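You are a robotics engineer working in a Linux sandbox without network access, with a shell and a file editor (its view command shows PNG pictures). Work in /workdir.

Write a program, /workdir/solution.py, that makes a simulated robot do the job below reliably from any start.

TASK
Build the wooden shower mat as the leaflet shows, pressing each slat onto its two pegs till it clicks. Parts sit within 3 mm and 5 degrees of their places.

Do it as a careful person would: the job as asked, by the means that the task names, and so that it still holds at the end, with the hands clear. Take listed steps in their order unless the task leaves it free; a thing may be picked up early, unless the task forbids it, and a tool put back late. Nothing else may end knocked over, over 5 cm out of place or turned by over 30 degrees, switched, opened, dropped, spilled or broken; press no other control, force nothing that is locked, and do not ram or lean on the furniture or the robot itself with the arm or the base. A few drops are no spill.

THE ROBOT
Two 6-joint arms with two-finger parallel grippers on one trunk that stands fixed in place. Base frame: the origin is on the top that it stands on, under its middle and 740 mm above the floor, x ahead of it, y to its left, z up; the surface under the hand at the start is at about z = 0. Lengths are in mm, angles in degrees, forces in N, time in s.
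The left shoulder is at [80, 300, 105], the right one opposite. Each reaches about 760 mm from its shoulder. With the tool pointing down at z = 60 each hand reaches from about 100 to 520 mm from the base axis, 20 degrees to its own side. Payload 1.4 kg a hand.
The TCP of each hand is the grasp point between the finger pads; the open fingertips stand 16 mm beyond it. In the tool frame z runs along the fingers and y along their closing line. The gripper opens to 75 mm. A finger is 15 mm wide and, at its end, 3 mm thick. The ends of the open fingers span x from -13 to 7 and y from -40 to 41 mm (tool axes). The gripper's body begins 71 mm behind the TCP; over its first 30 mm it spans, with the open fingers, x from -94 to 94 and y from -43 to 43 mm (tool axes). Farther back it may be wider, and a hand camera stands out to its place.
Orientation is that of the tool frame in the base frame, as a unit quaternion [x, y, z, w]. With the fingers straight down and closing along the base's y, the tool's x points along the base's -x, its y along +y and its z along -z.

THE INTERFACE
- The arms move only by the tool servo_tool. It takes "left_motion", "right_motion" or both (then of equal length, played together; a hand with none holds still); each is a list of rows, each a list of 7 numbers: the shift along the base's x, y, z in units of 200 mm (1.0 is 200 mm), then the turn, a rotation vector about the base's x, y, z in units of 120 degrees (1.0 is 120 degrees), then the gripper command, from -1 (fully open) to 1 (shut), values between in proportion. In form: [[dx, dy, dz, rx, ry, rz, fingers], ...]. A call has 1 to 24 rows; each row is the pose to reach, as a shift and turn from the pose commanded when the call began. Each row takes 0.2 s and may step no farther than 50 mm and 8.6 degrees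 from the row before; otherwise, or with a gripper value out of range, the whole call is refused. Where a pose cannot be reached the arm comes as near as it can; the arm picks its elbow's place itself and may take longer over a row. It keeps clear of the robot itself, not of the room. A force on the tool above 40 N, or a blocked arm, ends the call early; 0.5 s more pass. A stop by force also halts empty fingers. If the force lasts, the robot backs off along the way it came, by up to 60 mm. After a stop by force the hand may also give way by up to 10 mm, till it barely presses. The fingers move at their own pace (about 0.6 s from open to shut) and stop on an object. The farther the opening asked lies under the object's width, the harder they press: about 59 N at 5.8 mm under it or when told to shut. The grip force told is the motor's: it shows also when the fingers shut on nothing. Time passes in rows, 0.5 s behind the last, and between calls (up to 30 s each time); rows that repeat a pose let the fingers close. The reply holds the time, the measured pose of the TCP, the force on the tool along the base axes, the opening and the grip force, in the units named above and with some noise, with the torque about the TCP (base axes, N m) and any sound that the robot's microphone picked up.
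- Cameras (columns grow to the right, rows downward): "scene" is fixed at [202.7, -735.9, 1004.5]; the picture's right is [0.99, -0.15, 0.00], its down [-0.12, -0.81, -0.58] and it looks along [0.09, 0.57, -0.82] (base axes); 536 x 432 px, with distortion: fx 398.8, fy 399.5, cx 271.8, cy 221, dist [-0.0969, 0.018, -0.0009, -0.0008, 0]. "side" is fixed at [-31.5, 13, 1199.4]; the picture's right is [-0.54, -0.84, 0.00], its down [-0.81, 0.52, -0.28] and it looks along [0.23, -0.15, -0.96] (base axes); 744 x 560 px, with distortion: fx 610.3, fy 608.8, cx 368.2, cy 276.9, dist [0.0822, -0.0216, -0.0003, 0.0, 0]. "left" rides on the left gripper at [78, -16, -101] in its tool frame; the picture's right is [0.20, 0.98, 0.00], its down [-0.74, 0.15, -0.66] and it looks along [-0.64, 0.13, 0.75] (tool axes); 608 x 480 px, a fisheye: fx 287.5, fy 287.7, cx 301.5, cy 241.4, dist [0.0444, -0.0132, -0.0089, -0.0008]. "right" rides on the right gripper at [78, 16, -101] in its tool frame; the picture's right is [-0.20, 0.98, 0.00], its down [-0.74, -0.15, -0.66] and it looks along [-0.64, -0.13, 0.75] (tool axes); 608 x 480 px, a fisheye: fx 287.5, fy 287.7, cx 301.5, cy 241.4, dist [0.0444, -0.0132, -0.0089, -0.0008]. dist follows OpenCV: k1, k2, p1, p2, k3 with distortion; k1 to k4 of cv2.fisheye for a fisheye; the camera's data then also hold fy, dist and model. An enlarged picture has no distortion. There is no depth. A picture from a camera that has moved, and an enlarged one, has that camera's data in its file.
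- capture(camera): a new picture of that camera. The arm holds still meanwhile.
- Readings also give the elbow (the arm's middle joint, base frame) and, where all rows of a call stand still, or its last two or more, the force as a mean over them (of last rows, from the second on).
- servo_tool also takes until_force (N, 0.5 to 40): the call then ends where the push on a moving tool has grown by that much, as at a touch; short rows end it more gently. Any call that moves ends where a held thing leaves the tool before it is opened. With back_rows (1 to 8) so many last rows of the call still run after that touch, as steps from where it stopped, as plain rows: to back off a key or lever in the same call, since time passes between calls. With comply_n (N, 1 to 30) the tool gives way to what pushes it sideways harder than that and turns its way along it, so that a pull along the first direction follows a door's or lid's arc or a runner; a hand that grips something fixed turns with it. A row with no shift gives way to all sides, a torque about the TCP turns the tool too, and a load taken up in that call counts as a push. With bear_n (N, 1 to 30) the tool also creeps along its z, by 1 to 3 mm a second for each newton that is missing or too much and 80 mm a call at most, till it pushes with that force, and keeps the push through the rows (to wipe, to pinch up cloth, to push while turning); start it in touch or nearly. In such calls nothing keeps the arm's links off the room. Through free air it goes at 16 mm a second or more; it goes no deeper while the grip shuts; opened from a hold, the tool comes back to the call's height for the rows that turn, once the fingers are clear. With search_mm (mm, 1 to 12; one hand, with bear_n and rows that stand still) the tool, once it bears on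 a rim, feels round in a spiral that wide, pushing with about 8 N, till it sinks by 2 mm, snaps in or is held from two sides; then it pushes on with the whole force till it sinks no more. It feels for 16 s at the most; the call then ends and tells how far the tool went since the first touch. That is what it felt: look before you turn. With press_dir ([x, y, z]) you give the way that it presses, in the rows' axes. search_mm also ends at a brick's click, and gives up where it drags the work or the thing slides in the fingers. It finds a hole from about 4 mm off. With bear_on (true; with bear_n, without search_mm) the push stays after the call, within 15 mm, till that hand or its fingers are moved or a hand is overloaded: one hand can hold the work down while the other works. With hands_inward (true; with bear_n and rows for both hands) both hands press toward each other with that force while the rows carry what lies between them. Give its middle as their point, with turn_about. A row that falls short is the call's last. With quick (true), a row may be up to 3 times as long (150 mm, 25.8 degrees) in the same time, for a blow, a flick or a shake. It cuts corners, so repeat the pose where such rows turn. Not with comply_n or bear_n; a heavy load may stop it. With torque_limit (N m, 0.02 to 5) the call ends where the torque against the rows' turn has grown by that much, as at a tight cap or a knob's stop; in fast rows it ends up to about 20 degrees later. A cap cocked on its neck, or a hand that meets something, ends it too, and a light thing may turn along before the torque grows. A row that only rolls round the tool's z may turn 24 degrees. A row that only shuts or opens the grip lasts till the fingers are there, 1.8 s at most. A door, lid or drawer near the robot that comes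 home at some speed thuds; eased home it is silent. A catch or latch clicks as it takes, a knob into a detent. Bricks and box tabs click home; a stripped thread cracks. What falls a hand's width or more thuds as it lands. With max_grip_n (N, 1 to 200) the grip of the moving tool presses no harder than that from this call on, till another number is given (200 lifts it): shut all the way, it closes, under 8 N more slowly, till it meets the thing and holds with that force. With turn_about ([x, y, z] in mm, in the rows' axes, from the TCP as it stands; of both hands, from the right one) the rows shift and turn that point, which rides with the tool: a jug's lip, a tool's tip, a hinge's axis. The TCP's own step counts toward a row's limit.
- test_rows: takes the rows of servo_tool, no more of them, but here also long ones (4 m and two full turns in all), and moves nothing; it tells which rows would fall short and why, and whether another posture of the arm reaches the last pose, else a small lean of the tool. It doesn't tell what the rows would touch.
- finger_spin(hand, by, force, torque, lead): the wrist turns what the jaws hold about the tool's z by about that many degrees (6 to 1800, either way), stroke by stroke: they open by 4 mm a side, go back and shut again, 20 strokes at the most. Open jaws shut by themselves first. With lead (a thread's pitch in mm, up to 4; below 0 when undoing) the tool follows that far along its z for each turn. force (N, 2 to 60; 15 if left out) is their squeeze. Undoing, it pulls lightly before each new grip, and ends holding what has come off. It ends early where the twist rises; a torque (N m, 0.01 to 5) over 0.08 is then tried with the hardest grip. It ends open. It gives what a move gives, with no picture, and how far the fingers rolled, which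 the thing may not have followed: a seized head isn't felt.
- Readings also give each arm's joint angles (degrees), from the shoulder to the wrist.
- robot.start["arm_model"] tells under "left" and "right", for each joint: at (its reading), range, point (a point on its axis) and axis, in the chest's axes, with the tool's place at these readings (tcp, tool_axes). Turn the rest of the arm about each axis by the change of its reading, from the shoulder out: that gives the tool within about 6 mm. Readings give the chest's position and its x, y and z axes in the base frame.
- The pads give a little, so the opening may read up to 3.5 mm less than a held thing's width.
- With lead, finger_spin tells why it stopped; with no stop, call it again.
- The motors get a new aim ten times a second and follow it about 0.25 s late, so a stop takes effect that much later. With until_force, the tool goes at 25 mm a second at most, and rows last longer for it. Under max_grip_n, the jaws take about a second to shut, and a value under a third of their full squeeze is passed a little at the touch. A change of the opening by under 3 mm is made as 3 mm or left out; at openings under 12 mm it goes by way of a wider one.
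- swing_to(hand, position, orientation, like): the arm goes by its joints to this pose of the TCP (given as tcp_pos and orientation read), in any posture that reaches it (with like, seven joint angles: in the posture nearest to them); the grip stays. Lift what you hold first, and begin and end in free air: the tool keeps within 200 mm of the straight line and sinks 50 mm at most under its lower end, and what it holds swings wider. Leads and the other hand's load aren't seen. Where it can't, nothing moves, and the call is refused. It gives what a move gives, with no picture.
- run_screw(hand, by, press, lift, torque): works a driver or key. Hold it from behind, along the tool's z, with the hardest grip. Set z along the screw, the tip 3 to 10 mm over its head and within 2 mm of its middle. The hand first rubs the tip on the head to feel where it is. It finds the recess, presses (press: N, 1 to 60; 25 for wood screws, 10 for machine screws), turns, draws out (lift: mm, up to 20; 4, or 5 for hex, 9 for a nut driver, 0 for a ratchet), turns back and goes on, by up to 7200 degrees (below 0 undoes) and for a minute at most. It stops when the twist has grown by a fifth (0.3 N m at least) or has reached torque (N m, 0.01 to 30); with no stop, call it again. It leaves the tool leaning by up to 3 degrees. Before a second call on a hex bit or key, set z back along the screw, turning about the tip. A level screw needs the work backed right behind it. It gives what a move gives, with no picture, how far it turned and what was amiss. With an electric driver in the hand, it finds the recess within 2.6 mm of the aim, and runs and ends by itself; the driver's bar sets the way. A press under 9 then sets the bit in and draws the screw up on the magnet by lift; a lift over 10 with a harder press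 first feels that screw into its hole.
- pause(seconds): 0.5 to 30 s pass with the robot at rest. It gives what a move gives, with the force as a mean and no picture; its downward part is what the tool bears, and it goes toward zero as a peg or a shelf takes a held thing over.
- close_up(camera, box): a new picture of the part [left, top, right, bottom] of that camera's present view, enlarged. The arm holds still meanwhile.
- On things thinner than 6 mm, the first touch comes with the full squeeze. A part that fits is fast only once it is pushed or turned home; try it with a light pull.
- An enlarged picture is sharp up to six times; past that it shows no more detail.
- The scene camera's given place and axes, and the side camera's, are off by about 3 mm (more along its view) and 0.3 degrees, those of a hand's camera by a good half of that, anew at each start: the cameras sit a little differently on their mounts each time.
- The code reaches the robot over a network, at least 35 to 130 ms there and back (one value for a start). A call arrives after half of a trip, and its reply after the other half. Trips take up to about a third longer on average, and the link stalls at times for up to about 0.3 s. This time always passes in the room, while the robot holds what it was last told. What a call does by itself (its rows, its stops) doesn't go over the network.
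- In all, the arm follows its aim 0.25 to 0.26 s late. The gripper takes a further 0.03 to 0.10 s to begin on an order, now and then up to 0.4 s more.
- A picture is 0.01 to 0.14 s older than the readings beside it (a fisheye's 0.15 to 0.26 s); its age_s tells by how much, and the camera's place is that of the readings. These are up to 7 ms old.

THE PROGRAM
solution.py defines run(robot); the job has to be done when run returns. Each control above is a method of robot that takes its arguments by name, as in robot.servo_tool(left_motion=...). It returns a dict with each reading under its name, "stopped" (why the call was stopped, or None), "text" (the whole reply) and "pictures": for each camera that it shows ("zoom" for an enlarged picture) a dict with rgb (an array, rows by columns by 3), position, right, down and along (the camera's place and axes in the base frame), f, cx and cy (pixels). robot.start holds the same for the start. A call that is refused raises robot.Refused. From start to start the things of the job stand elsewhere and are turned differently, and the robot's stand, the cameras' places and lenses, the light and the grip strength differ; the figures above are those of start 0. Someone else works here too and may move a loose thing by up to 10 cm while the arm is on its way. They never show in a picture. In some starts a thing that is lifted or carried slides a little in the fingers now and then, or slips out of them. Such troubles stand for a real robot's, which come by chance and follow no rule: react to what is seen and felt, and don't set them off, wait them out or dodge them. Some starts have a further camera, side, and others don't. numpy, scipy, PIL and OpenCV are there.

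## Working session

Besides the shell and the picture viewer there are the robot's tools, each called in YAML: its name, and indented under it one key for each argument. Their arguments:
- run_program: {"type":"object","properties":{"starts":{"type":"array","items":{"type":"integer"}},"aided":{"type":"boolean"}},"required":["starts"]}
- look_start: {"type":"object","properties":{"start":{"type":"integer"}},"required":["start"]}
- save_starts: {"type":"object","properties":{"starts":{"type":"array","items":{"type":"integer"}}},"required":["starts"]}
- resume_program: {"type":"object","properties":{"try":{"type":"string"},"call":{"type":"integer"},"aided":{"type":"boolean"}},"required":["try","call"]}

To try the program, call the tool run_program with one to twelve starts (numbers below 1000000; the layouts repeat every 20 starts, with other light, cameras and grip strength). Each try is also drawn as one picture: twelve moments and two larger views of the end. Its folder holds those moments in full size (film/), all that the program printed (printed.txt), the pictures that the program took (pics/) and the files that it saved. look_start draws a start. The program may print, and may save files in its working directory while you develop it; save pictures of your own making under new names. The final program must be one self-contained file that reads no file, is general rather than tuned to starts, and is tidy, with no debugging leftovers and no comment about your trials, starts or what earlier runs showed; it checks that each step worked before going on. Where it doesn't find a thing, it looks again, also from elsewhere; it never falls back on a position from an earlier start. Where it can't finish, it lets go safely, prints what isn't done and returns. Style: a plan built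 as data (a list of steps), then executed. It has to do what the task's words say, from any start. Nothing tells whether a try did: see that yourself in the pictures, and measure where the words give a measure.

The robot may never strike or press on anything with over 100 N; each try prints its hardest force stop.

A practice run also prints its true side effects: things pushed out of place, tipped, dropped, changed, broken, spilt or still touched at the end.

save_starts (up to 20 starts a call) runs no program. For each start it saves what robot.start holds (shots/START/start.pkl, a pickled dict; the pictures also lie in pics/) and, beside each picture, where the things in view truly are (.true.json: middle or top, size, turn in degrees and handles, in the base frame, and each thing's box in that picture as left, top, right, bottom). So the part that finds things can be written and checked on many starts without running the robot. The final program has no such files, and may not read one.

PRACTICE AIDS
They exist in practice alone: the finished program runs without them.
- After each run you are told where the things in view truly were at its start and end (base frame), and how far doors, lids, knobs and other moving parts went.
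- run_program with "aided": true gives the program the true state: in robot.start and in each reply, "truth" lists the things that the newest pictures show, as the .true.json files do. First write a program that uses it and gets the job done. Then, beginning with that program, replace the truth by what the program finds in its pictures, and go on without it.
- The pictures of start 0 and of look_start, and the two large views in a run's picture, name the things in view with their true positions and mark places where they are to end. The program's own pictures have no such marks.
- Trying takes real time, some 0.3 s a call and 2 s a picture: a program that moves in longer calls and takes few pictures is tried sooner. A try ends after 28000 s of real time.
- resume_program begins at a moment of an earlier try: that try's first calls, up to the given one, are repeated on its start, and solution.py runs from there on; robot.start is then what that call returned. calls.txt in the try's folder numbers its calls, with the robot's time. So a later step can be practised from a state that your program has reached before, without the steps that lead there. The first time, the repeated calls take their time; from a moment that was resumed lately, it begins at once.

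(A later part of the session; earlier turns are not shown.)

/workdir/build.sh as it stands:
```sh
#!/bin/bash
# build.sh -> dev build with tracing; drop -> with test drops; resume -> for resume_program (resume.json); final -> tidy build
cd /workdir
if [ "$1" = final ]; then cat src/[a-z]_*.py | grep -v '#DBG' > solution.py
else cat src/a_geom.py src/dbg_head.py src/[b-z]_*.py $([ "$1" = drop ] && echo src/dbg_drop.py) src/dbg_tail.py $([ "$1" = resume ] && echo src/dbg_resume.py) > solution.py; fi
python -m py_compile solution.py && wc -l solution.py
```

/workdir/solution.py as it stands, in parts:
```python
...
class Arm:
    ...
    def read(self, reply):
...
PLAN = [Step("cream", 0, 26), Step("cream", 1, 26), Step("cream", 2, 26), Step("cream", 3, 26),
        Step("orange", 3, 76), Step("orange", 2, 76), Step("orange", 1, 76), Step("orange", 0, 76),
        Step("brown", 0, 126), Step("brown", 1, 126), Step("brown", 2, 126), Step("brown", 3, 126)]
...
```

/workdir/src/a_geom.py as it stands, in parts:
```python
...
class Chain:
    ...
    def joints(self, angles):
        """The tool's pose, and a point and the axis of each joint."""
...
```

```bash
cd /workdir && sed -n 366,532p src/b_vision.py
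```

```text
def grid_shifts(view, model, guess, others, radius, count):
    """Likely poses of the grid near a guess, by matching its pattern in the plane of its bars."""
    step, eye = 2.0, view.camera[:3, 3]
    margin = int(radius / step)
    points = plane_points(raised(guess, BAR_TOP), 180, 180, step)
    boxes = moved(guess, model)
    first, _ = cast(eye, points.reshape(-1, 3), boxes)
    expected = LOOKS[materials_of(boxes)[first]].reshape(points.shape)
    expected = detail(expected, np.ones(points.shape[:2]), 8)
    wide = plane_points(raised(guess, BAR_TOP), 180 + margin * step, 180 + margin * step, step)
    pixels = view.project(wide)
    valid = view.shows(pixels) & (cast(eye, wide.reshape(-1, 3), others)[0] < 0).reshape(wide.shape[:2])
    rays = wide - eye
    steepness = (np.abs(rays[..., 2]) / np.linalg.norm(rays, axis=2)).astype(np.float32)
    seen = detail(view.sample(pixels), valid, 8) * steepness[..., None] ** 2
    score = cv2.matchTemplate(seen, expected, cv2.TM_CCORR)
    return [guess @ pose((*(place - margin) * step, 0)) for place in peaks(score, count, 5)]


def unlikeness(looks, others):
    return np.linalg.norm((looks - others) * (0.5, 1, 1), axis=-1)


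def slat_marks(view, plane, half_x, half_y, count, known, colour=None):
    """Places in a plane where a slat-sized patch is more wood-coloured than all that is round it.

    With a colour: where it is more like that colour than the known things there would make it.
    """
    step, marks = 2.5, []
    points = plane_points(plane, half_x + 85, half_y + 85, step)
    pixels = view.project(points)
    looks = view.sample(pixels) - view.tint
    first = cast(view.camera[:3, 3], points.reshape(-1, 3), known)[0].reshape(points.shape[:2])
    if colour is None:
        wood, valid = looks @ (-0.3, 1.0, 1.3), view.shows(pixels) & (first < 0)
    else:
        behind, sought = materials_of(known)[first], MATERIALS.index(colour)
        wood = np.clip(2 * (unlikeness(looks, LOOKS[behind]) - unlikeness(looks, LOOKS[sought])), 0, 0.6)
        valid = view.shows(pixels) & (behind != sought) & (behind != OTHER)
    layers = np.stack([wood * valid, valid], -1).astype(np.float32)
    middle = (np.array(wood.shape[::-1]) - 1) / 2
    for yaw in range(0, 180, 5):
        cos, sin = abs(np.cos(np.radians(yaw))), abs(np.sin(np.radians(yaw)))
        size = (np.array([[cos, sin], [sin, cos]]) @ wood.shape[::-1]).astype(int)
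        warp = cv2.getRotationMatrix2D(tuple(middle), -yaw, 1)
        warp[:, 2] += (size - 1) / 2 - middle
        turned = cv2.warpAffine(layers, warp, tuple(size))

        def patch(length, width, along=0, across=0):
            sums = np.roll(cv2.blur(turned, (width, length)), (-along, -across), (0, 1))
            return sums[..., 0] / (sums[..., 1] + 1e-3), sums[..., 1]

        pairs = [((17, 9, along, 0), (17, 3, along, side * 11)) for along in (-18, 0, 18) for side in (-1, 1)]
        pairs += [((9, 9, end * 21, 0), (3, 11, end * 31, 0)) for end in (-1, 1)]
        score = 0
        for inner, outer in pairs:
            (inside, inside_seen), (outside, outside_seen) = patch(*inner), patch(*outer)
            contrast = (inside - outside) / (np.abs(inside - outside) + 0.2)
            score = score + np.where(np.minimum(inside_seen, outside_seen) > 0.4, contrast, 0.15) / len(pairs)
        back = cv2.invertAffineTransform(warp)
        for row, column in peaks(score.astype(np.float32), 3 * count, 15):
            y, x = (back @ (column, row, 1) - middle) * step
            if abs(x) <= half_x and abs(y) <= half_y and score[row, column] > 0.3:
                marks.append((score[row, column], plane @ flat_pose(x, y, 0, yaw)))
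    chosen = []
    for _, mark in sorted(marks, key=lambda mark: -mark[0]):
        if len(chosen) < count and not any(overlapping(mark, other) for other in chosen):
            chosen.append(mark)
    return chosen


def axis_gaps(one, other):
    """The ways from points on one slat's long axis to points on another's."""
    line = np.linspace(-50, 50, 21)[:, None] * (1, 0, 0)
    return (apply(one, line)[:, None] - apply(other, line)[None]).reshape(-1, 3)


def overlapping(one, other):
    """Whether two slats cover each other, seen from above."""
    return np.linalg.norm(axis_gaps(one, other)[:, :2], axis=1).min() < 28


def in_line(one, other):
    return overlapping(one, other) and abs(one[:2, 0] @ other[:2, 0]) > 0.85 * norm(one[:2, 0]) * norm(other[:2, 0])


def clashing(one, other):
    """Whether two slats would need the same room."""
    return np.linalg.norm(axis_gaps(one, other) / (28, 28, 11), axis=1).min() < 1


def heights(points, boxes):
    """The height of the highest box under each point."""
    eye = np.r_[points[:, :2].mean(0), 3000.0]
    return eye[2] * (1 - np.minimum(cast(eye, points * (1, 1, 0) + (0, 0, BOARD_TOP), boxes)[1], 1.1)
                     * (1 - BOARD_TOP / eye[2]))


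def resting_poses(mark, grounds, size):
    """The ways a slat can lie on any of these sets of boxes at a place known to a few mm, likeliest first."""
    level = flat_pose(*mark[:2, 3], 0, yaw_of(mark))
    drop = size[2] - SLAT[2] / 2
    underside = plane_points(pose((0, 0, -drop)), *size[:2] / 2, 2.0).reshape(-1, 3)
    grounds = [[one for one in near(boxes, mark, 85) if one[2] != OTHER] for boxes in grounds]
    probes, poses = apply(level, [(0, 0, 0), (0, 5, 0), (0, -5, 0), (8, 0, 0), (-8, 0, 0)]), []
    for supports, probe in itertools.product({len(boxes): boxes for boxes in grounds}.values(), probes):
        frame = level
        for _ in range(3):
            points = apply(frame, underside)
            points[:, 2] = heights(points, supports).round(1)
            planes = ConvexHull(np.vstack([points, probe - (0, 0, 50)]), qhull_options="QJ").equations
            planes = planes[planes[:, 2] > 0.75]
            plane = planes[np.argmin(-(planes[:, :2] @ probe[:2] + planes[:, 3]) / planes[:, 2])]
            along = np.cross(np.cross((0, 0, 1), level[:3, 0]), plane[:3])
            along /= norm(along)
            height = (drop - plane[:2] @ level[:2, 3] - plane[3]) / plane[2]
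            frame = pose((*level[:2, 3], height), np.array([along, np.cross(plane[:3], along), plane[:3]]).T)
            if tilt_of(frame) < 12:
                break
        if all(norm(difference(frame, other)) > 3 for other in poses):
            poses.append(frame)
    return poses


def tint_of(view, grid):
    """How the light and the camera shift colours in this picture, from the look of the board."""
    pixels = view.project(plane_points(raised(grid, BOARD_TOP), 155, 420, 6))
    looks = view.sample(pixels)[view.shows(pixels)]
    if len(looks) < 100:
        return np.zeros(3)
    looks = looks[looks[:, 0] > np.percentile(looks[:, 0], 35)]
    return np.median(looks[looks[:, 1] <= np.percentile(looks[:, 1], 50)], axis=0) - LOOKS[MATERIALS.index("board")]


def slat_colour(views, frame, others, size=SLAT):
    """The material that the top of a slat lying there looks like.

    None if too little of it shows; "other" if what is known to lie behind it would look the same.
    """
    points = plane_points(frame @ pose((0, 0, SLAT[2] / 2)), 55, 0.3 * size[1], 3).reshape(-1, 1, 3)
    looks, behind = [], []
    for view in views:
        pixels = view.project(points)
        first, depth = cast(view.camera[:3, 3], points[:, 0], others)
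        seen = view.shows(pixels)[:, 0] & (depth > 1)
        looks.append(view.sample(pixels)[seen, 0] - view.tint)
        behind.append(materials_of(others)[first[seen]])
    looks = np.vstack(looks)
    if len(looks) < 60:
        return None
    shares = np.bincount(np.concatenate(behind), minlength=len(MATERIALS)) / len(looks)
    distances = unlikeness(LOOKS, np.median(looks, axis=0))
    for index in map(MATERIALS.index, ("stop", "peg", "table")):
        distances[index] *= 1.5 if shares[index] > 0.75 else np.inf
    return "other" if shares[distances.argmin()] > 0.75 or distances.min() > 0.4 else MATERIALS[distances.argmin()]


def hole_darkness(view, frame, side):
    """How clearly one face of a slat that stands on its edge has a dark spot where a hole would be."""
    face = frame @ pose((0, side * ON_EDGE[1] / 2, (SLAT[2] - ON_EDGE[2]) / 2), turn((90, 0, 0)))
    pixels = view.project(plane_points(face, 64, 6, 1.0))
    light = cv2.blur(view.sample(pixels)[..., 0], (5, 5))
    darkness = np.minimum(light[:-20], light[20:]) - light[10:-10]
    at_hole = np.abs(np.abs(np.arange(-54, 55)) - PEG_OFFSET)[:, None] < 7
    return np.where(at_hole & view.shows(pixels[10:-10]), darkness, 0).max()
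```

```bash
cd /workdir && python - <<'E'
p='src/a_geom.py'; s=open(p).read()
open(p,'w').write('''"""Build the wooden shower mat: press twelve slats onto the pegs of its grid, in the order of PLAN.

The fixed cameras find the grid and the slats. The hands' cameras then measure hand, slat and grid in one picture,
which makes up for the soft joints. A slat counts as home once it has been heard to click and is seen to stay.
"""
'''+s)
E
./build.sh final && awk 'length>120' solution.py; rm -rf old/src11; cp -r src old/src11; cp solution.py old/final_b.py; md5sum solution.py
```

```text
1651 solution.py
3c09026a6b6b3941f13e8036f4339f1e  solution.py
```

run_program:
  starts: [500,501,502,503,504,505,506,507,508,509,510,511]

```text
start 500: the program ran to its end; ended at 714 s after 425 calls; force stops 0; side effects: none; picture: runs/029_start500/film.png
truly, at the start (base frame, mm): cream slat middle [252.0, 167.0, 20.0], turned -14.0 degrees; cream slat middle [290.0, -336.0, 20.0], turned 0.0 degrees; cream slat middle [460.0, 378.0, 20.0], turned 31.0 degrees; cream slat middle [453.0, -260.0, 20.0], turned 0.0 degrees; orange slat middle [248.0, 352.0, 20.0], turned -131.0 degrees; orange slat middle [220.0, -240.0, 20.0], turned 171.0 degrees; orange slat middle [498.0, 277.0, 20.0], turned -178.0 degrees; orange slat middle [519.0, -506.0, 14.0], turned 30.0 degrees; brown slat middle [290.0, 246.0, 20.0], turned 0.0 degrees; brown slat middle [213.0, -481.0, 18.0], turned 173.0 degrees; brown slat middle [453.0, 170.0, 20.0], turned 0.0 degrees; brown slat middle [429.0, -370.0, 20.0], turned -105.0 degrees; drainage grid middle [370.0, -45.0, 20.0], turned -90.0 degrees; shower mat kit board middle [370.0, -45.0, 10.0], turned -90.0 degrees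; leaflet middle [642.0, -65.0, 133.0], turned -90.0 degrees
truly, at the end (base frame, mm): cream slat middle [343.0, 32.0, 27.0], turned -90.0 degrees; cream slat middle [293.0, -70.0, 27.0], turned 0.0 degrees; cream slat middle [445.0, -18.0, 27.0], turned 0.0 degrees; cream slat middle [395.0, -120.0, 27.0], turned 90.0 degrees; orange slat middle [293.0, 32.0, 27.0], turned 90.0 degrees; orange slat middle [445.0, -120.0, 27.0], turned 90.0 degrees; orange slat middle [445.0, 32.0, 27.0], turned 180.0 degrees; orange slat middle [293.0, -120.0, 27.0], turned 0.0 degrees; brown slat middle [243.0, 32.0, 27.0], turned -90.0 degrees; brown slat middle [495.0, -120.0, 27.0], turned -90.0 degrees; brown slat middle [445.0, 82.0, 27.0], turned 0.0 degrees; brown slat middle [293.0, -170.0, 27.0], turned 180.0 degrees; tape strip middle [439.0, 810.0, 97.0], its own corners [[417.0, 797.0, 124.0], [438.0, 785.0, 124.0], [460.0, 822.0, 69.0], [439.0, 834.0, 69.0]], 73% lying open
All twelve slats clicked home.

start 501: the program ran to its end; ended at 781 s after 455 calls; force stops 0; side effects: none; picture: runs/029_start501/film.png
truly, at the start (base frame, mm): cream slat middle [290.0, 220.0, 20.0], turned 0.0 degrees; cream slat middle [230.0, -291.0, 20.0], turned -11.0 degrees; cream slat middle [510.0, 439.0, 19.0], turned 153.0 degrees; cream slat middle [453.0, -210.0, 20.0], turned 0.0 degrees; orange slat middle [212.0, 437.0, 20.0], turned 21.0 degrees; orange slat middle [243.0, -208.0, 20.0], turned 179.0 degrees; orange slat middle [487.0, 330.0, 20.0], turned -177.0 degrees; orange slat middle [474.0, -377.0, 20.0], turned 17.0 degrees; brown slat middle [290.0, 296.0, 20.0], turned 0.0 degrees; brown slat middle [243.0, -391.0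, 20.0], turned 2.0 degrees; brown slat middle [453.0, 220.0, 20.0], turned 0.0 degrees; brown slat middle [518.0, -284.0, 20.0], turned 163.0 degrees; drainage grid middle [370.0, 5.0, 20.0], turned -90.0 degrees; shower mat kit board middle [370.0, 5.0, 10.0], turned -90.0 degrees; leaflet middle [642.0, 12.0, 133.0], turned -90.0 degrees
truly, at the end (base frame, mm): cream slat middle [343.0, 81.0, 27.0], turned -90.0 degrees; cream slat middle [293.0, -21.0, 27.0], turned 0.0 degrees; cream slat middle [445.0, 31.0, 27.0], turned -180.0 degrees; cream slat middle [395.0, -71.0, 27.0], turned 90.0 degrees; orange slat middle [293.0, 81.0, 27.0], turned -90.0 degrees; orange slat middle [293.0, -71.0, 27.0], turned -180.0 degrees; orange slat middle [445.0, 81.0, 27.0], turned -180.0 degrees; orange slat middle [445.0, -71.0, 27.0], turned 90.0 degrees; brown slat middle [243.0, 81.0, 27.0], turned -90.0 degrees; brown slat middle [293.0, -121.0, 27.0], turned 0.0 degrees; brown slat middle [445.0, 131.0, 27.0], turned 0.0 degrees; brown slat middle [495.0, -71.0, 27.0], turned -90.0 degrees
brown slat, far left: the slat was lost from sight
All twelve slats clicked home.

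start 502: the program ran to its end; ended at 701 s after 409 calls; force stops 0; side effects: none; picture: runs/029_start502/film.png
truly, at the start (base frame, mm): cream slat middle [290.0, 220.0, 20.0], turned 0.0 degrees; cream slat middle [349.0, -392.0, 20.0], turned -80.0 degrees; cream slat middle [515.0, 450.0, 18.0], turned 47.0 degrees; cream slat middle [453.0, -210.0, 20.0], turned 0.0 degrees; orange slat middle [361.0, 417.0, 20.0], turned -9.0 degrees; orange slat middle [290.0, -210.0, 20.0], turned 0.0 degrees; orange slat middle [453.0, 296.0, 20.0], turned 0.0 degrees; orange slat middle [536.0, -405.0, 20.0], turned -174.0 degrees; brown slat middle [214.0, 326.0, 20.0], turned -128.0 degrees; brown slat middle [227.0, -424.0, 20.0], turned 163.0 degrees; brown slat middle [453.0, 220.0, 20.0], turned 0.0 degrees; brown slat middle [453.0, -286.0, 20.0], turned 0.0 degrees; drainage grid middle [370.0, 5.0, 20.0], turned -90.0 degrees; shower mat kit board middle [370.0, 5.0, 10.0], turned -90.0 degrees; leaflet middle [650.0, 45.0, 133.0], turned -90.0 degrees
truly, at the end (base frame, mm): cream slat middle [343.0, 81.0, 27.0], turned -90.0 degrees; cream slat middle [294.0, -21.0, 27.0], turned 0.0 degrees; cream slat middle [446.0, 31.0, 27.0], turned 0.0 degrees; cream slat middle [396.0, -71.0, 27.0], turned 90.0 degrees; orange slat middle [445.0, 81.0, 27.0], turned 1.0 degrees; orange slat middle [294.0, -71.0, 27.0], turned 0.0 degrees; orange slat middle [293.0, 81.0, 27.0], turned -90.0 degrees; orange slat middle [446.0, -71.0, 27.0], turned -90.0 degrees; brown slat middle [243.0, 81.0, 27.0], turned 90.0 degrees; brown slat middle [294.0, -121.0, 27.0], turned 180.0 degrees; brown slat middle [445.0, 131.0, 27.0], turned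 0.0 degrees; brown slat middle [496.0, -71.0, 27.0], turned 90.0 degrees
All twelve slats clicked home.

start 503: the program ran to its end; ended at 755 s after 454 calls; force stops 0; side effects: none; picture: runs/029_start503/film.png
truly, at the start (base frame, mm): cream slat middle [290.0, 220.0, 20.0], turned 0.0 degrees; cream slat middle [290.0, -286.0, 20.0], turned 0.0 degrees; cream slat middle [488.0, 402.0, 20.0], turned -98.0 degrees; cream slat middle [453.0, -210.0, 20.0], turned 0.0 degrees; orange slat middle [357.0, 395.0, 20.0], turned -18.0 degrees; orange slat middle [236.0, -203.0, 20.0], turned -19.0 degrees; orange slat middle [453.0, 296.0, 20.0], turned 0.0 degrees; orange slat middle [432.0, -416.0, 20.0], turned -128.0 degrees; brown slat middle [240.0, 305.0, 20.0], turned -178.0 degrees; brown slat middle [220.0, -372.0, 20.0], turned -1.0 degrees; brown slat middle [453.0, 220.0, 20.0], turned 0.0 degrees; brown slat middle [453.0, -286.0, 20.0], turned 0.0 degrees; drainage grid middle [370.0, 5.0, 20.0], turned -90.0 degrees; shower mat kit board middle [370.0, 5.0, 10.0], turned -90.0 degrees; leaflet middle [640.0, 5.0, 133.0], turned -90.0 degrees
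truly, at the end (base frame, mm): cream slat middle [343.0, 81.0, 27.0], turned -90.0 degrees; cream slat middle [293.0, -21.0, 27.0], turned 0.0 degrees; cream slat middle [445.0, 31.0, 27.0], turned -180.0 degrees; cream slat middle [395.0, -71.0, 27.0], turned 90.0 degrees; orange slat middle [293.0, 81.0, 27.0], turned -90.0 degrees; orange slat middle [293.0, -71.0, 27.0], turned 0.0 degrees; orange slat middle [445.0, 81.0, 27.0], turned 0.0 degrees; orange slat middle [445.0, -71.0, 27.0], turned -90.0 degrees; brown slat middle [243.0, 81.0, 27.0], turned 90.0 degrees; brown slat middle [495.0, -71.0, 27.0], turned -90.0 degrees; brown slat middle [445.0, 131.0, 27.0], turned 0.0 degrees; brown slat middle [293.0, -121.0, 27.0], turned 0.0 degrees
cream slat, near left: stopped in row 7 (left hand): the held thing left the tool; the commanded pose is now the measured one
All twelve slats clicked home.

start 504: the program ran to its end; ended at 790 s after 457 calls; force stops 0; side effects: none; picture: runs/029_start504/film.png
truly, at the start (base frame, mm): cream slat middle [290.0, 220.0, 20.0], turned 0.0 degrees; cream slat middle [244.0, -277.0, 20.0], turned -8.0 degrees; cream slat middle [458.0, 417.0, 20.0], turned 80.0 degrees; cream slat middle [453.0, -210.0, 20.0], turned 0.0 degrees; orange slat middle [217.0, 391.0, 20.0], turned 31.0 degrees; orange slat middle [290.0, -210.0, 20.0], turned 0.0 degrees; orange slat middle [453.0, 296.0, 20.0], turned 0.0 degrees; orange slat middle [504.0, -409.0, 20.0], turned -137.0 degrees; brown slat middle [342.0, 330.0, 20.0], turned 94.0 degrees; brown slat middle [319.0, -423.0, 20.0], turned -6.0 degrees; brown slat middle [453.0, 220.0, 20.0], turned 0.0 degrees; brown slat middle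 [453.0, -286.0, 20.0], turned 0.0 degrees; drainage grid middle [370.0, 5.0, 20.0], turned -90.0 degrees; shower mat kit board middle [370.0, 5.0, 10.0], turned -90.0 degrees; leaflet middle [640.0, 5.0, 133.0], turned -90.0 degrees
truly, at the end (base frame, mm): cream slat middle [343.0, 81.0, 27.0], turned -91.0 degrees; cream slat middle [293.0, -21.0, 27.0], turned 0.0 degrees; cream slat middle [445.0, 31.0, 27.0], turned 0.0 degrees; cream slat middle [395.0, -71.0, 27.0], turned 90.0 degrees; orange slat middle [293.0, 81.0, 27.0], turned -90.0 degrees; orange slat middle [293.0, -71.0, 27.0], turned 0.0 degrees; orange slat middle [445.0, 81.0, 27.0], turned 0.0 degrees; orange slat middle [445.0, -71.0, 27.0], turned -90.0 degrees; brown slat middle [243.0, 81.0, 27.0], turned -90.0 degrees; brown slat middle [495.0, -71.0, 27.0], turned 90.0 degrees; brown slat middle [445.0, 131.0, 27.0], turned 0.0 degrees; brown slat middle [293.0, -121.0, 27.0], turned 0.0 degrees
brown slat, near right: stopped in row 7 (right hand): the held thing left the tool; the commanded pose is now the measured one
All twelve slats clicked home.

start 505: the program ran to its end; ended at 723 s after 432 calls; force stops 0; side effects: none; picture: runs/029_start505/film.png
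truly, at the start (base frame, mm): cream slat middle [240.0, 170.0, 20.0], turned 0.0 degrees; cream slat middle [240.0, -336.0, 20.0], turned 0.0 degrees; cream slat middle [395.0, 372.0, 20.0], turned -60.0 degrees; cream slat middle [403.0, -260.0, 20.0], turned 0.0 degrees; orange slat middle [248.0, 388.0, 20.0], turned -121.0 degrees; orange slat middle [240.0, -260.0, 20.0], turned 0.0 degrees; orange slat middle [403.0, 246.0, 20.0], turned 0.0 degrees; orange slat middle [403.0, -412.0, 20.0], turned 0.0 degrees; brown slat middle [240.0, 246.0, 20.0], turned 0.0 degrees; brown slat middle [401.0, -488.0, 16.0], turned -175.0 degrees; brown slat middle [403.0, 170.0, 20.0], turned 0.0 degrees; brown slat middle [403.0, -336.0, 20.0], turned 0.0 degrees; drainage grid middle [320.0, -45.0, 20.0], turned -90.0 degrees; shower mat kit board middle [320.0, -45.0, 10.0], turned -90.0 degrees; leaflet middle [594.0, -20.0, 133.0], turned -90.0 degrees
truly, at the end (base frame, mm): cream slat middle [293.0, 32.0, 27.0], turned -90.0 degrees; cream slat middle [243.0, -70.0, 27.0], turned 0.0 degrees; cream slat middle [395.0, -18.0, 27.0], turned 1.0 degrees; cream slat middle [345.0, -120.0, 27.0], turned 90.0 degrees; orange slat middle [243.0, 32.0, 27.0], turned 90.0 degrees; orange slat middle [243.0, -120.0, 27.0], turned 1.0 degrees; orange slat middle [395.0, 32.0, 27.0], turned 0.0 degrees; orange slat middle [395.0, -120.0, 27.0], turned 90.0 degrees; brown slat middle [193.0, 32.0, 27.0], turned -90.0 degrees; brown slat middle [445.0, -120.0, 27.0], turned -90.0 degrees; brown slat middle [395.0, 82.0, 27.0], turned 0.0 degrees; brown slat middle [243.0, -170.0, 27.0], turned 0.0 degrees
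brown slat, far right: stopped in row 5 (right hand): the held thing left the tool; the commanded pose is now the measured one
All twelve slats clicked home.

start 506: the program ran to its end; ended at 692 s after 419 calls; force stops 0; side effects: none; picture: runs/029_start506/film.png
truly, at the start (base frame, mm): cream slat middle [240.0, 170.0, 20.0], turned 0.0 degrees; cream slat middle [240.0, -336.0, 20.0], turned 0.0 degrees; cream slat middle [476.0, 361.0, 20.0], turned -134.0 degrees; cream slat middle [403.0, -260.0, 20.0], turned 0.0 degrees; orange slat middle [251.0, 375.0, 20.0], turned -85.0 degrees; orange slat middle [234.0, -234.0, 20.0], turned -176.0 degrees; orange slat middle [403.0, 246.0, 20.0], turned 0.0 degrees; orange slat middle [450.0, -447.0, 20.0], turned 132.0 degrees; brown slat middle [240.0, 246.0, 20.0], turned 0.0 degrees; brown slat middle [216.0, -481.0, 19.0], turned -31.0 degrees; brown slat middle [403.0, 170.0, 20.0], turned 0.0 degrees; brown slat middle [403.0, -336.0, 20.0], turned 0.0 degrees; drainage grid middle [320.0, -45.0, 20.0], turned -90.0 degrees; shower mat kit board middle [320.0, -45.0, 10.0], turned -90.0 degrees; leaflet middle [590.0, -45.0, 133.0], turned -90.0 degrees
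truly, at the end (base frame, mm): cream slat middle [293.0, 31.0, 27.0], turned -90.0 degrees; cream slat middle [243.0, -71.0, 27.0], turned 0.0 degrees; cream slat middle [395.0, -19.0, 27.0], turned 180.0 degrees; cream slat middle [345.0, -121.0, 27.0], turned 90.0 degrees; orange slat middle [243.0, 31.0, 27.0], turned 90.0 degrees; orange slat middle [243.0, -121.0, 27.0], turned -180.0 degrees; orange slat middle [395.0, 31.0, 27.0], turned 0.0 degrees; orange slat middle [395.0, -121.0, 27.0], turned -90.0 degrees; brown slat middle [193.0, 31.0, 27.0], turned -90.0 degrees; brown slat middle [445.0, -121.0, 27.0], turned 90.0 degrees; brown slat middle [395.0, 81.0, 27.0], turned 0.0 degrees; brown slat middle [243.0, -171.0, 27.0], turned 0.0 degrees
All twelve slats clicked home.

start 507: the program ran to its end; ended at 742 s after 428 calls; force stops 0; side effects: none; picture: runs/029_start507/film.png
truly, at the start (base frame, mm): cream slat middle [290.0, 170.0, 20.0], turned 0.0 degrees; cream slat middle [280.0, -302.0, 20.0], turned 96.0 degrees; cream slat middle [478.0, 394.0, 19.0], turned 118.0 degrees; cream slat middle [453.0, -260.0, 20.0], turned 0.0 degrees; orange slat middle [290.0, 322.0, 20.0], turned 0.0 degrees; orange slat middle [470.0, -491.0, 17.0], turned -19.0 degrees; orange slat middle [453.0, 246.0, 20.0], turned 0.0 degrees; orange slat middle [453.0, -412.0, 20.0], turned 0.0 degrees; brown slat middle [290.0, 246.0, 20.0], turned 0.0 degrees; brown slat middle [212.0, -467.0, 20.0], turned -28.0 degrees; brown slat middle [453.0, 170.0, 20.0], turned 0.0 degrees; brown slat middle [453.0, -336.0, 20.0], turned 0.0 degrees; drainage grid middle [370.0, -45.0, 20.0], turned -90.0 degrees; shower mat kit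 board middle [370.0, -45.0, 10.0], turned -90.0 degrees; leaflet middle [644.0, -73.0, 133.0], turned -91.0 degrees
truly, at the end (base frame, mm): cream slat middle [343.0, 32.0, 27.0], turned -90.0 degrees; cream slat middle [293.0, -71.0, 27.0], turned -180.0 degrees; cream slat middle [445.0, -18.0, 27.0], turned -180.0 degrees; cream slat middle [396.0, -120.0, 27.0], turned 90.0 degrees; orange slat middle [293.0, 31.0, 27.0], turned -90.0 degrees; orange slat middle [446.0, -120.0, 27.0], turned 91.0 degrees; orange slat middle [445.0, 32.0, 27.0], turned 0.0 degrees; orange slat middle [294.0, -121.0, 27.0], turned 0.0 degrees; brown slat middle [243.0, 31.0, 27.0], turned -90.0 degrees; brown slat middle [294.0, -171.0, 27.0], turned 0.0 degrees; brown slat middle [445.0, 82.0, 27.0], turned 0.0 degrees; brown slat middle [496.0, -120.0, 27.0], turned 90.0 degrees; tape strip middle [439.0, 810.0, 97.0], its own corners [[417.0, 797.0, 124.0], [438.0, 785.0, 124.0], [460.0, 822.0, 69.0], [439.0, 834.0, 69.0]], 73% lying open
All twelve slats clicked home.

start 508: the program ran to its end; ended at 733 s after 445 calls; force stops 0; side effects: none; picture: runs/029_start508/film.png
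truly, at the start (base frame, mm): cream slat middle [290.0, 220.0, 20.0], turned 0.0 degrees; cream slat middle [290.0, -286.0, 20.0], turned 0.0 degrees; cream slat middle [482.0, 422.0, 20.0], turned -3.0 degrees; cream slat middle [453.0, -210.0, 20.0], turned 0.0 degrees; orange slat middle [236.0, 397.0, 20.0], turned 177.0 degrees; orange slat middle [248.0, -226.0, 20.0], turned 175.0 degrees; orange slat middle [462.0, 289.0, 20.0], turned 178.0 degrees; orange slat middle [445.0, -431.0, 19.0], turned -69.0 degrees; brown slat middle [223.0, 298.0, 20.0], turned 166.0 degrees; brown slat middle [240.0, -420.0, 20.0], turned 0.0 degrees; brown slat middle [453.0, 220.0, 20.0], turned 0.0 degrees; brown slat middle [453.0, -286.0, 20.0], turned 0.0 degrees; drainage grid middle [370.0, 5.0, 20.0], turned -90.0 degrees; shower mat kit board middle [370.0, 5.0, 10.0], turned -90.0 degrees; leaflet middle [640.0, 5.0, 133.0], turned -90.0 degrees
truly, at the end (base frame, mm): cream slat middle [343.0, 82.0, 27.0], turned -90.0 degrees; cream slat middle [293.0, -20.0, 27.0], turned 0.0 degrees; cream slat middle [445.0, 32.0, 27.0], turned 0.0 degrees; cream slat middle [395.0, -70.0, 27.0], turned 90.0 degrees; orange slat middle [293.0, 82.0, 27.0], turned 90.0 degrees; orange slat middle [293.0, -70.0, 27.0], turned -180.0 degrees; orange slat middle [445.0, 82.0, 27.0], turned -180.0 degrees; orange slat middle [445.0, -70.0, 27.0], turned 90.0 degrees; brown slat middle [243.0, 82.0, 27.0], turned 90.0 degrees; brown slat middle [293.0, -120.0, 27.0], turned 0.0 degrees; brown slat middle [445.0, 132.0, 27.0], turned 0.0 degrees; brown slat middle [495.0, -71.0, 27.0], turned 90.0 degrees
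All twelve slats clicked home.

start 509: the program ran to its end; ended at 811 s after 463 calls; force stops 0; side effects: none; picture: runs/029_start509/film.png
truly, at the start (base frame, mm): cream slat middle [457.0, 448.0, 17.0], turned -169.0 degrees; cream slat middle [290.0, -286.0, 20.0], turned 0.0 degrees; cream slat middle [509.0, 369.0, 20.0], turned 174.0 degrees; cream slat middle [453.0, -210.0, 20.0], turned 0.0 degrees; orange slat middle [255.0, 440.0, 19.0], turned 149.0 degrees; orange slat middle [300.0, -195.0, 20.0], turned -178.0 degrees; orange slat middle [453.0, 296.0, 20.0], turned 0.0 degrees; orange slat middle [233.0, -441.0, 15.0], turned -7.0 degrees; brown slat middle [195.0, 251.0, 19.0], turned -166.0 degrees; brown slat middle [385.0, -438.0, 18.0], turned 108.0 degrees; brown slat middle [453.0, 220.0, 20.0], turned 0.0 degrees; brown slat middle [531.0, -308.0, 20.0], turned 40.0 degrees; drainage grid middle [370.0, 5.0, 20.0], turned -90.0 degrees; shower mat kit board middle [370.0, 5.0, 10.0], turned -90.0 degrees; leaflet middle [640.0, 5.0, 133.0], turned -90.0 degrees
truly, at the end (base frame, mm): cream slat middle [445.0, 32.0, 27.0], turned -180.0 degrees; cream slat middle [293.0, -20.0, 27.0], turned 0.0 degrees; cream slat middle [343.0, 82.0, 27.0], turned 90.0 degrees; cream slat middle [395.0, -70.0, 27.0], turned 90.0 degrees; orange slat middle [445.0, 82.0, 27.0], turned -180.0 degrees; orange slat middle [445.0, -70.0, 27.0], turned -90.0 degrees; orange slat middle [293.0, 82.0, 27.0], turned -90.0 degrees; orange slat middle [293.0, -70.0, 27.0], turned 0.0 degrees; brown slat middle [243.0, 82.0, 27.0], turned 90.0 degrees; brown slat middle [293.0, -120.0, 27.0], turned 180.0 degrees; brown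 slat middle [445.0, 132.0, 27.0], turned 0.0 degrees; brown slat middle [495.0, -70.0, 27.0], turned 90.0 degrees
brown slat, near left: the slat did not click
All twelve slats clicked home.

start 510: the program ran to its end; ended at 752 s after 447 calls; force stops 0; side effects: none; picture: runs/029_start510/film.png
truly, at the start (base frame, mm): cream slat middle [282.0, 96.0, 20.0], turned 3.0 degrees; cream slat middle [251.0, -398.0, 20.0], turned -173.0 degrees; cream slat middle [483.0, 342.0, 19.0], turned -39.0 degrees; cream slat middle [453.0, -310.0, 20.0], turned 0.0 degrees; orange slat middle [305.0, 331.0, 20.0], turned -51.0 degrees; orange slat middle [267.0, -315.0, 20.0], turned -164.0 degrees; orange slat middle [525.0, 200.0, 20.0], turned -6.0 degrees; orange slat middle [509.0, -466.0, 20.0], turned 168.0 degrees; brown slat middle [290.0, 196.0, 20.0], turned 0.0 degrees; brown slat middle [246.0, -534.0, 19.0], turned -36.0 degrees; brown slat middle [453.0, 120.0, 20.0], turned 0.0 degrees; brown slat middle [453.0, -386.0, 20.0], turned 0.0 degrees; drainage grid middle [370.0, -95.0, 20.0], turned -90.0 degrees; shower mat kit board middle [370.0, -95.0, 10.0], turned -90.0 degrees; leaflet middle [640.0, -95.0, 133.0], turned -90.0 degrees
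truly, at the end (base frame, mm): cream slat middle [445.0, -68.0, 27.0], turned 0.0 degrees; cream slat middle [293.0, -120.0, 27.0], turned 180.0 degrees; cream slat middle [343.0, -18.0, 27.0], turned -90.0 degrees; cream slat middle [395.0, -170.0, 27.0], turned 90.0 degrees; orange slat middle [293.0, -18.0, 27.0], turned -90.0 degrees; orange slat middle [293.0, -170.0, 27.0], turned -180.0 degrees; orange slat middle [445.0, -18.0, 27.0], turned 0.0 degrees; orange slat middle [445.0, -170.0, 27.0], turned -90.0 degrees; brown slat middle [243.0, -18.0, 27.0], turned -90.0 degrees; brown slat middle [495.0, -170.0, 27.0], turned 90.0 degrees; brown slat middle [445.0, 32.0, 27.0], turned 0.0 degrees; brown slat middle [293.0, -220.0, 27.0], turned 0.0 degrees; tape strip middle [482.0, 735.0, 97.0], its own corners [[461.0, 722.0, 124.0], [481.0, 710.0, 124.0], [503.0, 747.0, 69.0], [482.0, 759.0, 69.0]], 72% lying open
All twelve slats clicked home.

start 511: the program ran to its end; ended at 825 s after 452 calls; force stops 0; side effects: none; picture: runs/029_start511/film.png
truly, at the start (base frame, mm): cream slat middle [274.0, 469.0, 20.0], turned 9.0 degrees; cream slat middle [301.0, -152.0, 20.0], turned 103.0 degrees; cream slat middle [486.0, 528.0, 20.0], turned 80.0 degrees; cream slat middle [453.0, -110.0, 20.0], turned 0.0 degrees; orange slat middle [236.0, 541.0, 17.0], turned 0.0 degrees; orange slat middle [413.0, -366.0, 14.0], turned -25.0 degrees; orange slat middle [453.0, 396.0, 20.0], turned 0.0 degrees; orange slat middle [453.0, -262.0, 20.0], turned 0.0 degrees; brown slat middle [290.0, 396.0, 20.0], turned 0.0 degrees; brown slat middle [278.0, -300.0, 20.0], turned -136.0 degrees; brown slat middle [453.0, 320.0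, 20.0], turned 0.0 degrees; brown slat middle [453.0, -186.0, 20.0], turned 0.0 degrees; drainage grid middle [370.0, 105.0, 20.0], turned -90.0 degrees; shower mat kit board middle [370.0, 105.0, 10.0], turned -90.0 degrees; leaflet middle [646.0, 98.0, 133.0], turned -90.0 degrees
truly, at the end (base frame, mm): cream slat middle [343.0, 181.0, 27.0], turned -90.0 degrees; cream slat middle [395.0, 29.0, 27.0], turned 90.0 degrees; cream slat middle [445.0, 131.0, 27.0], turned 0.0 degrees; cream slat middle [293.0, 79.0, 27.0], turned 0.0 degrees; orange slat middle [445.0, 181.0, 27.0], turned 0.0 degrees; orange slat middle [445.0, 29.0, 27.0], turned 91.0 degrees; orange slat middle [293.0, 181.0, 27.0], turned -90.0 degrees; orange slat middle [293.0, 29.0, 27.0], turned 0.0 degrees; brown slat middle [243.0, 181.0, 27.0], turned -90.0 degrees; brown slat middle [293.0, -21.0, 27.0], turned 180.0 degrees; brown slat middle [445.0, 231.0, 27.0], turned 0.0 degrees; brown slat middle [495.0, 29.0, 27.0], turned 90.0 degrees
cream slat, near right: stopped in row 12 (right hand): the held thing left the tool; the commanded pose is now the measured one
All twelve slats clicked home.
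```

```bash
cd /workdir; cat pp.py; python - <<'E'
import re
L=[l.split() for l in open('runs/029_start509/calls.txt') if l[0].isdigit()]
run=0
for l in L:
    if l[3]=='servo_tool': run+=1
    else:
        if run>=10: print('capture',l[0],'after',run,'moves at',l[1])
        run=0
E
ls runs/029_start509/pics | sed -n '1,6p'; ls runs/029_start509/pics | wc -l
```

```text
"""pp.py RUN n n n ... -> v/a.png from the run's pics folder"""
import sys,glob,cv2,numpy as np
run=sorted(glob.glob(f'runs/*_start{sys.argv[1]}'))[-1] if '_' not in sys.argv[1] else 'runs/'+sys.argv[1]
I=[]
for n in sys.argv[2:]:
    f=glob.glob(f'{run}/pics/{int(n):03d}_*.png')[0]; im=cv2.imread(f)
    im=cv2.resize((255*(im/255.)**0.75).astype(np.uint8),(608,480)); cv2.putText(im,f.split('/')[-1],(5,20),0,0.7,(0,255,255),2); I.append(im)
c=2 if len(I)<=4 else 3
while len(I)%c: I.append(I[0]*0)
cv2.imwrite('v/a.png',np.vstack([np.hstack(I[i:i+c]) for i in range(0,len(I),c)]))
capture 348 after 12 moves at 620.4
000_left.json
000_left.png
000_right.json
000_right.png
000_scene.json
000_scene.png
252
```

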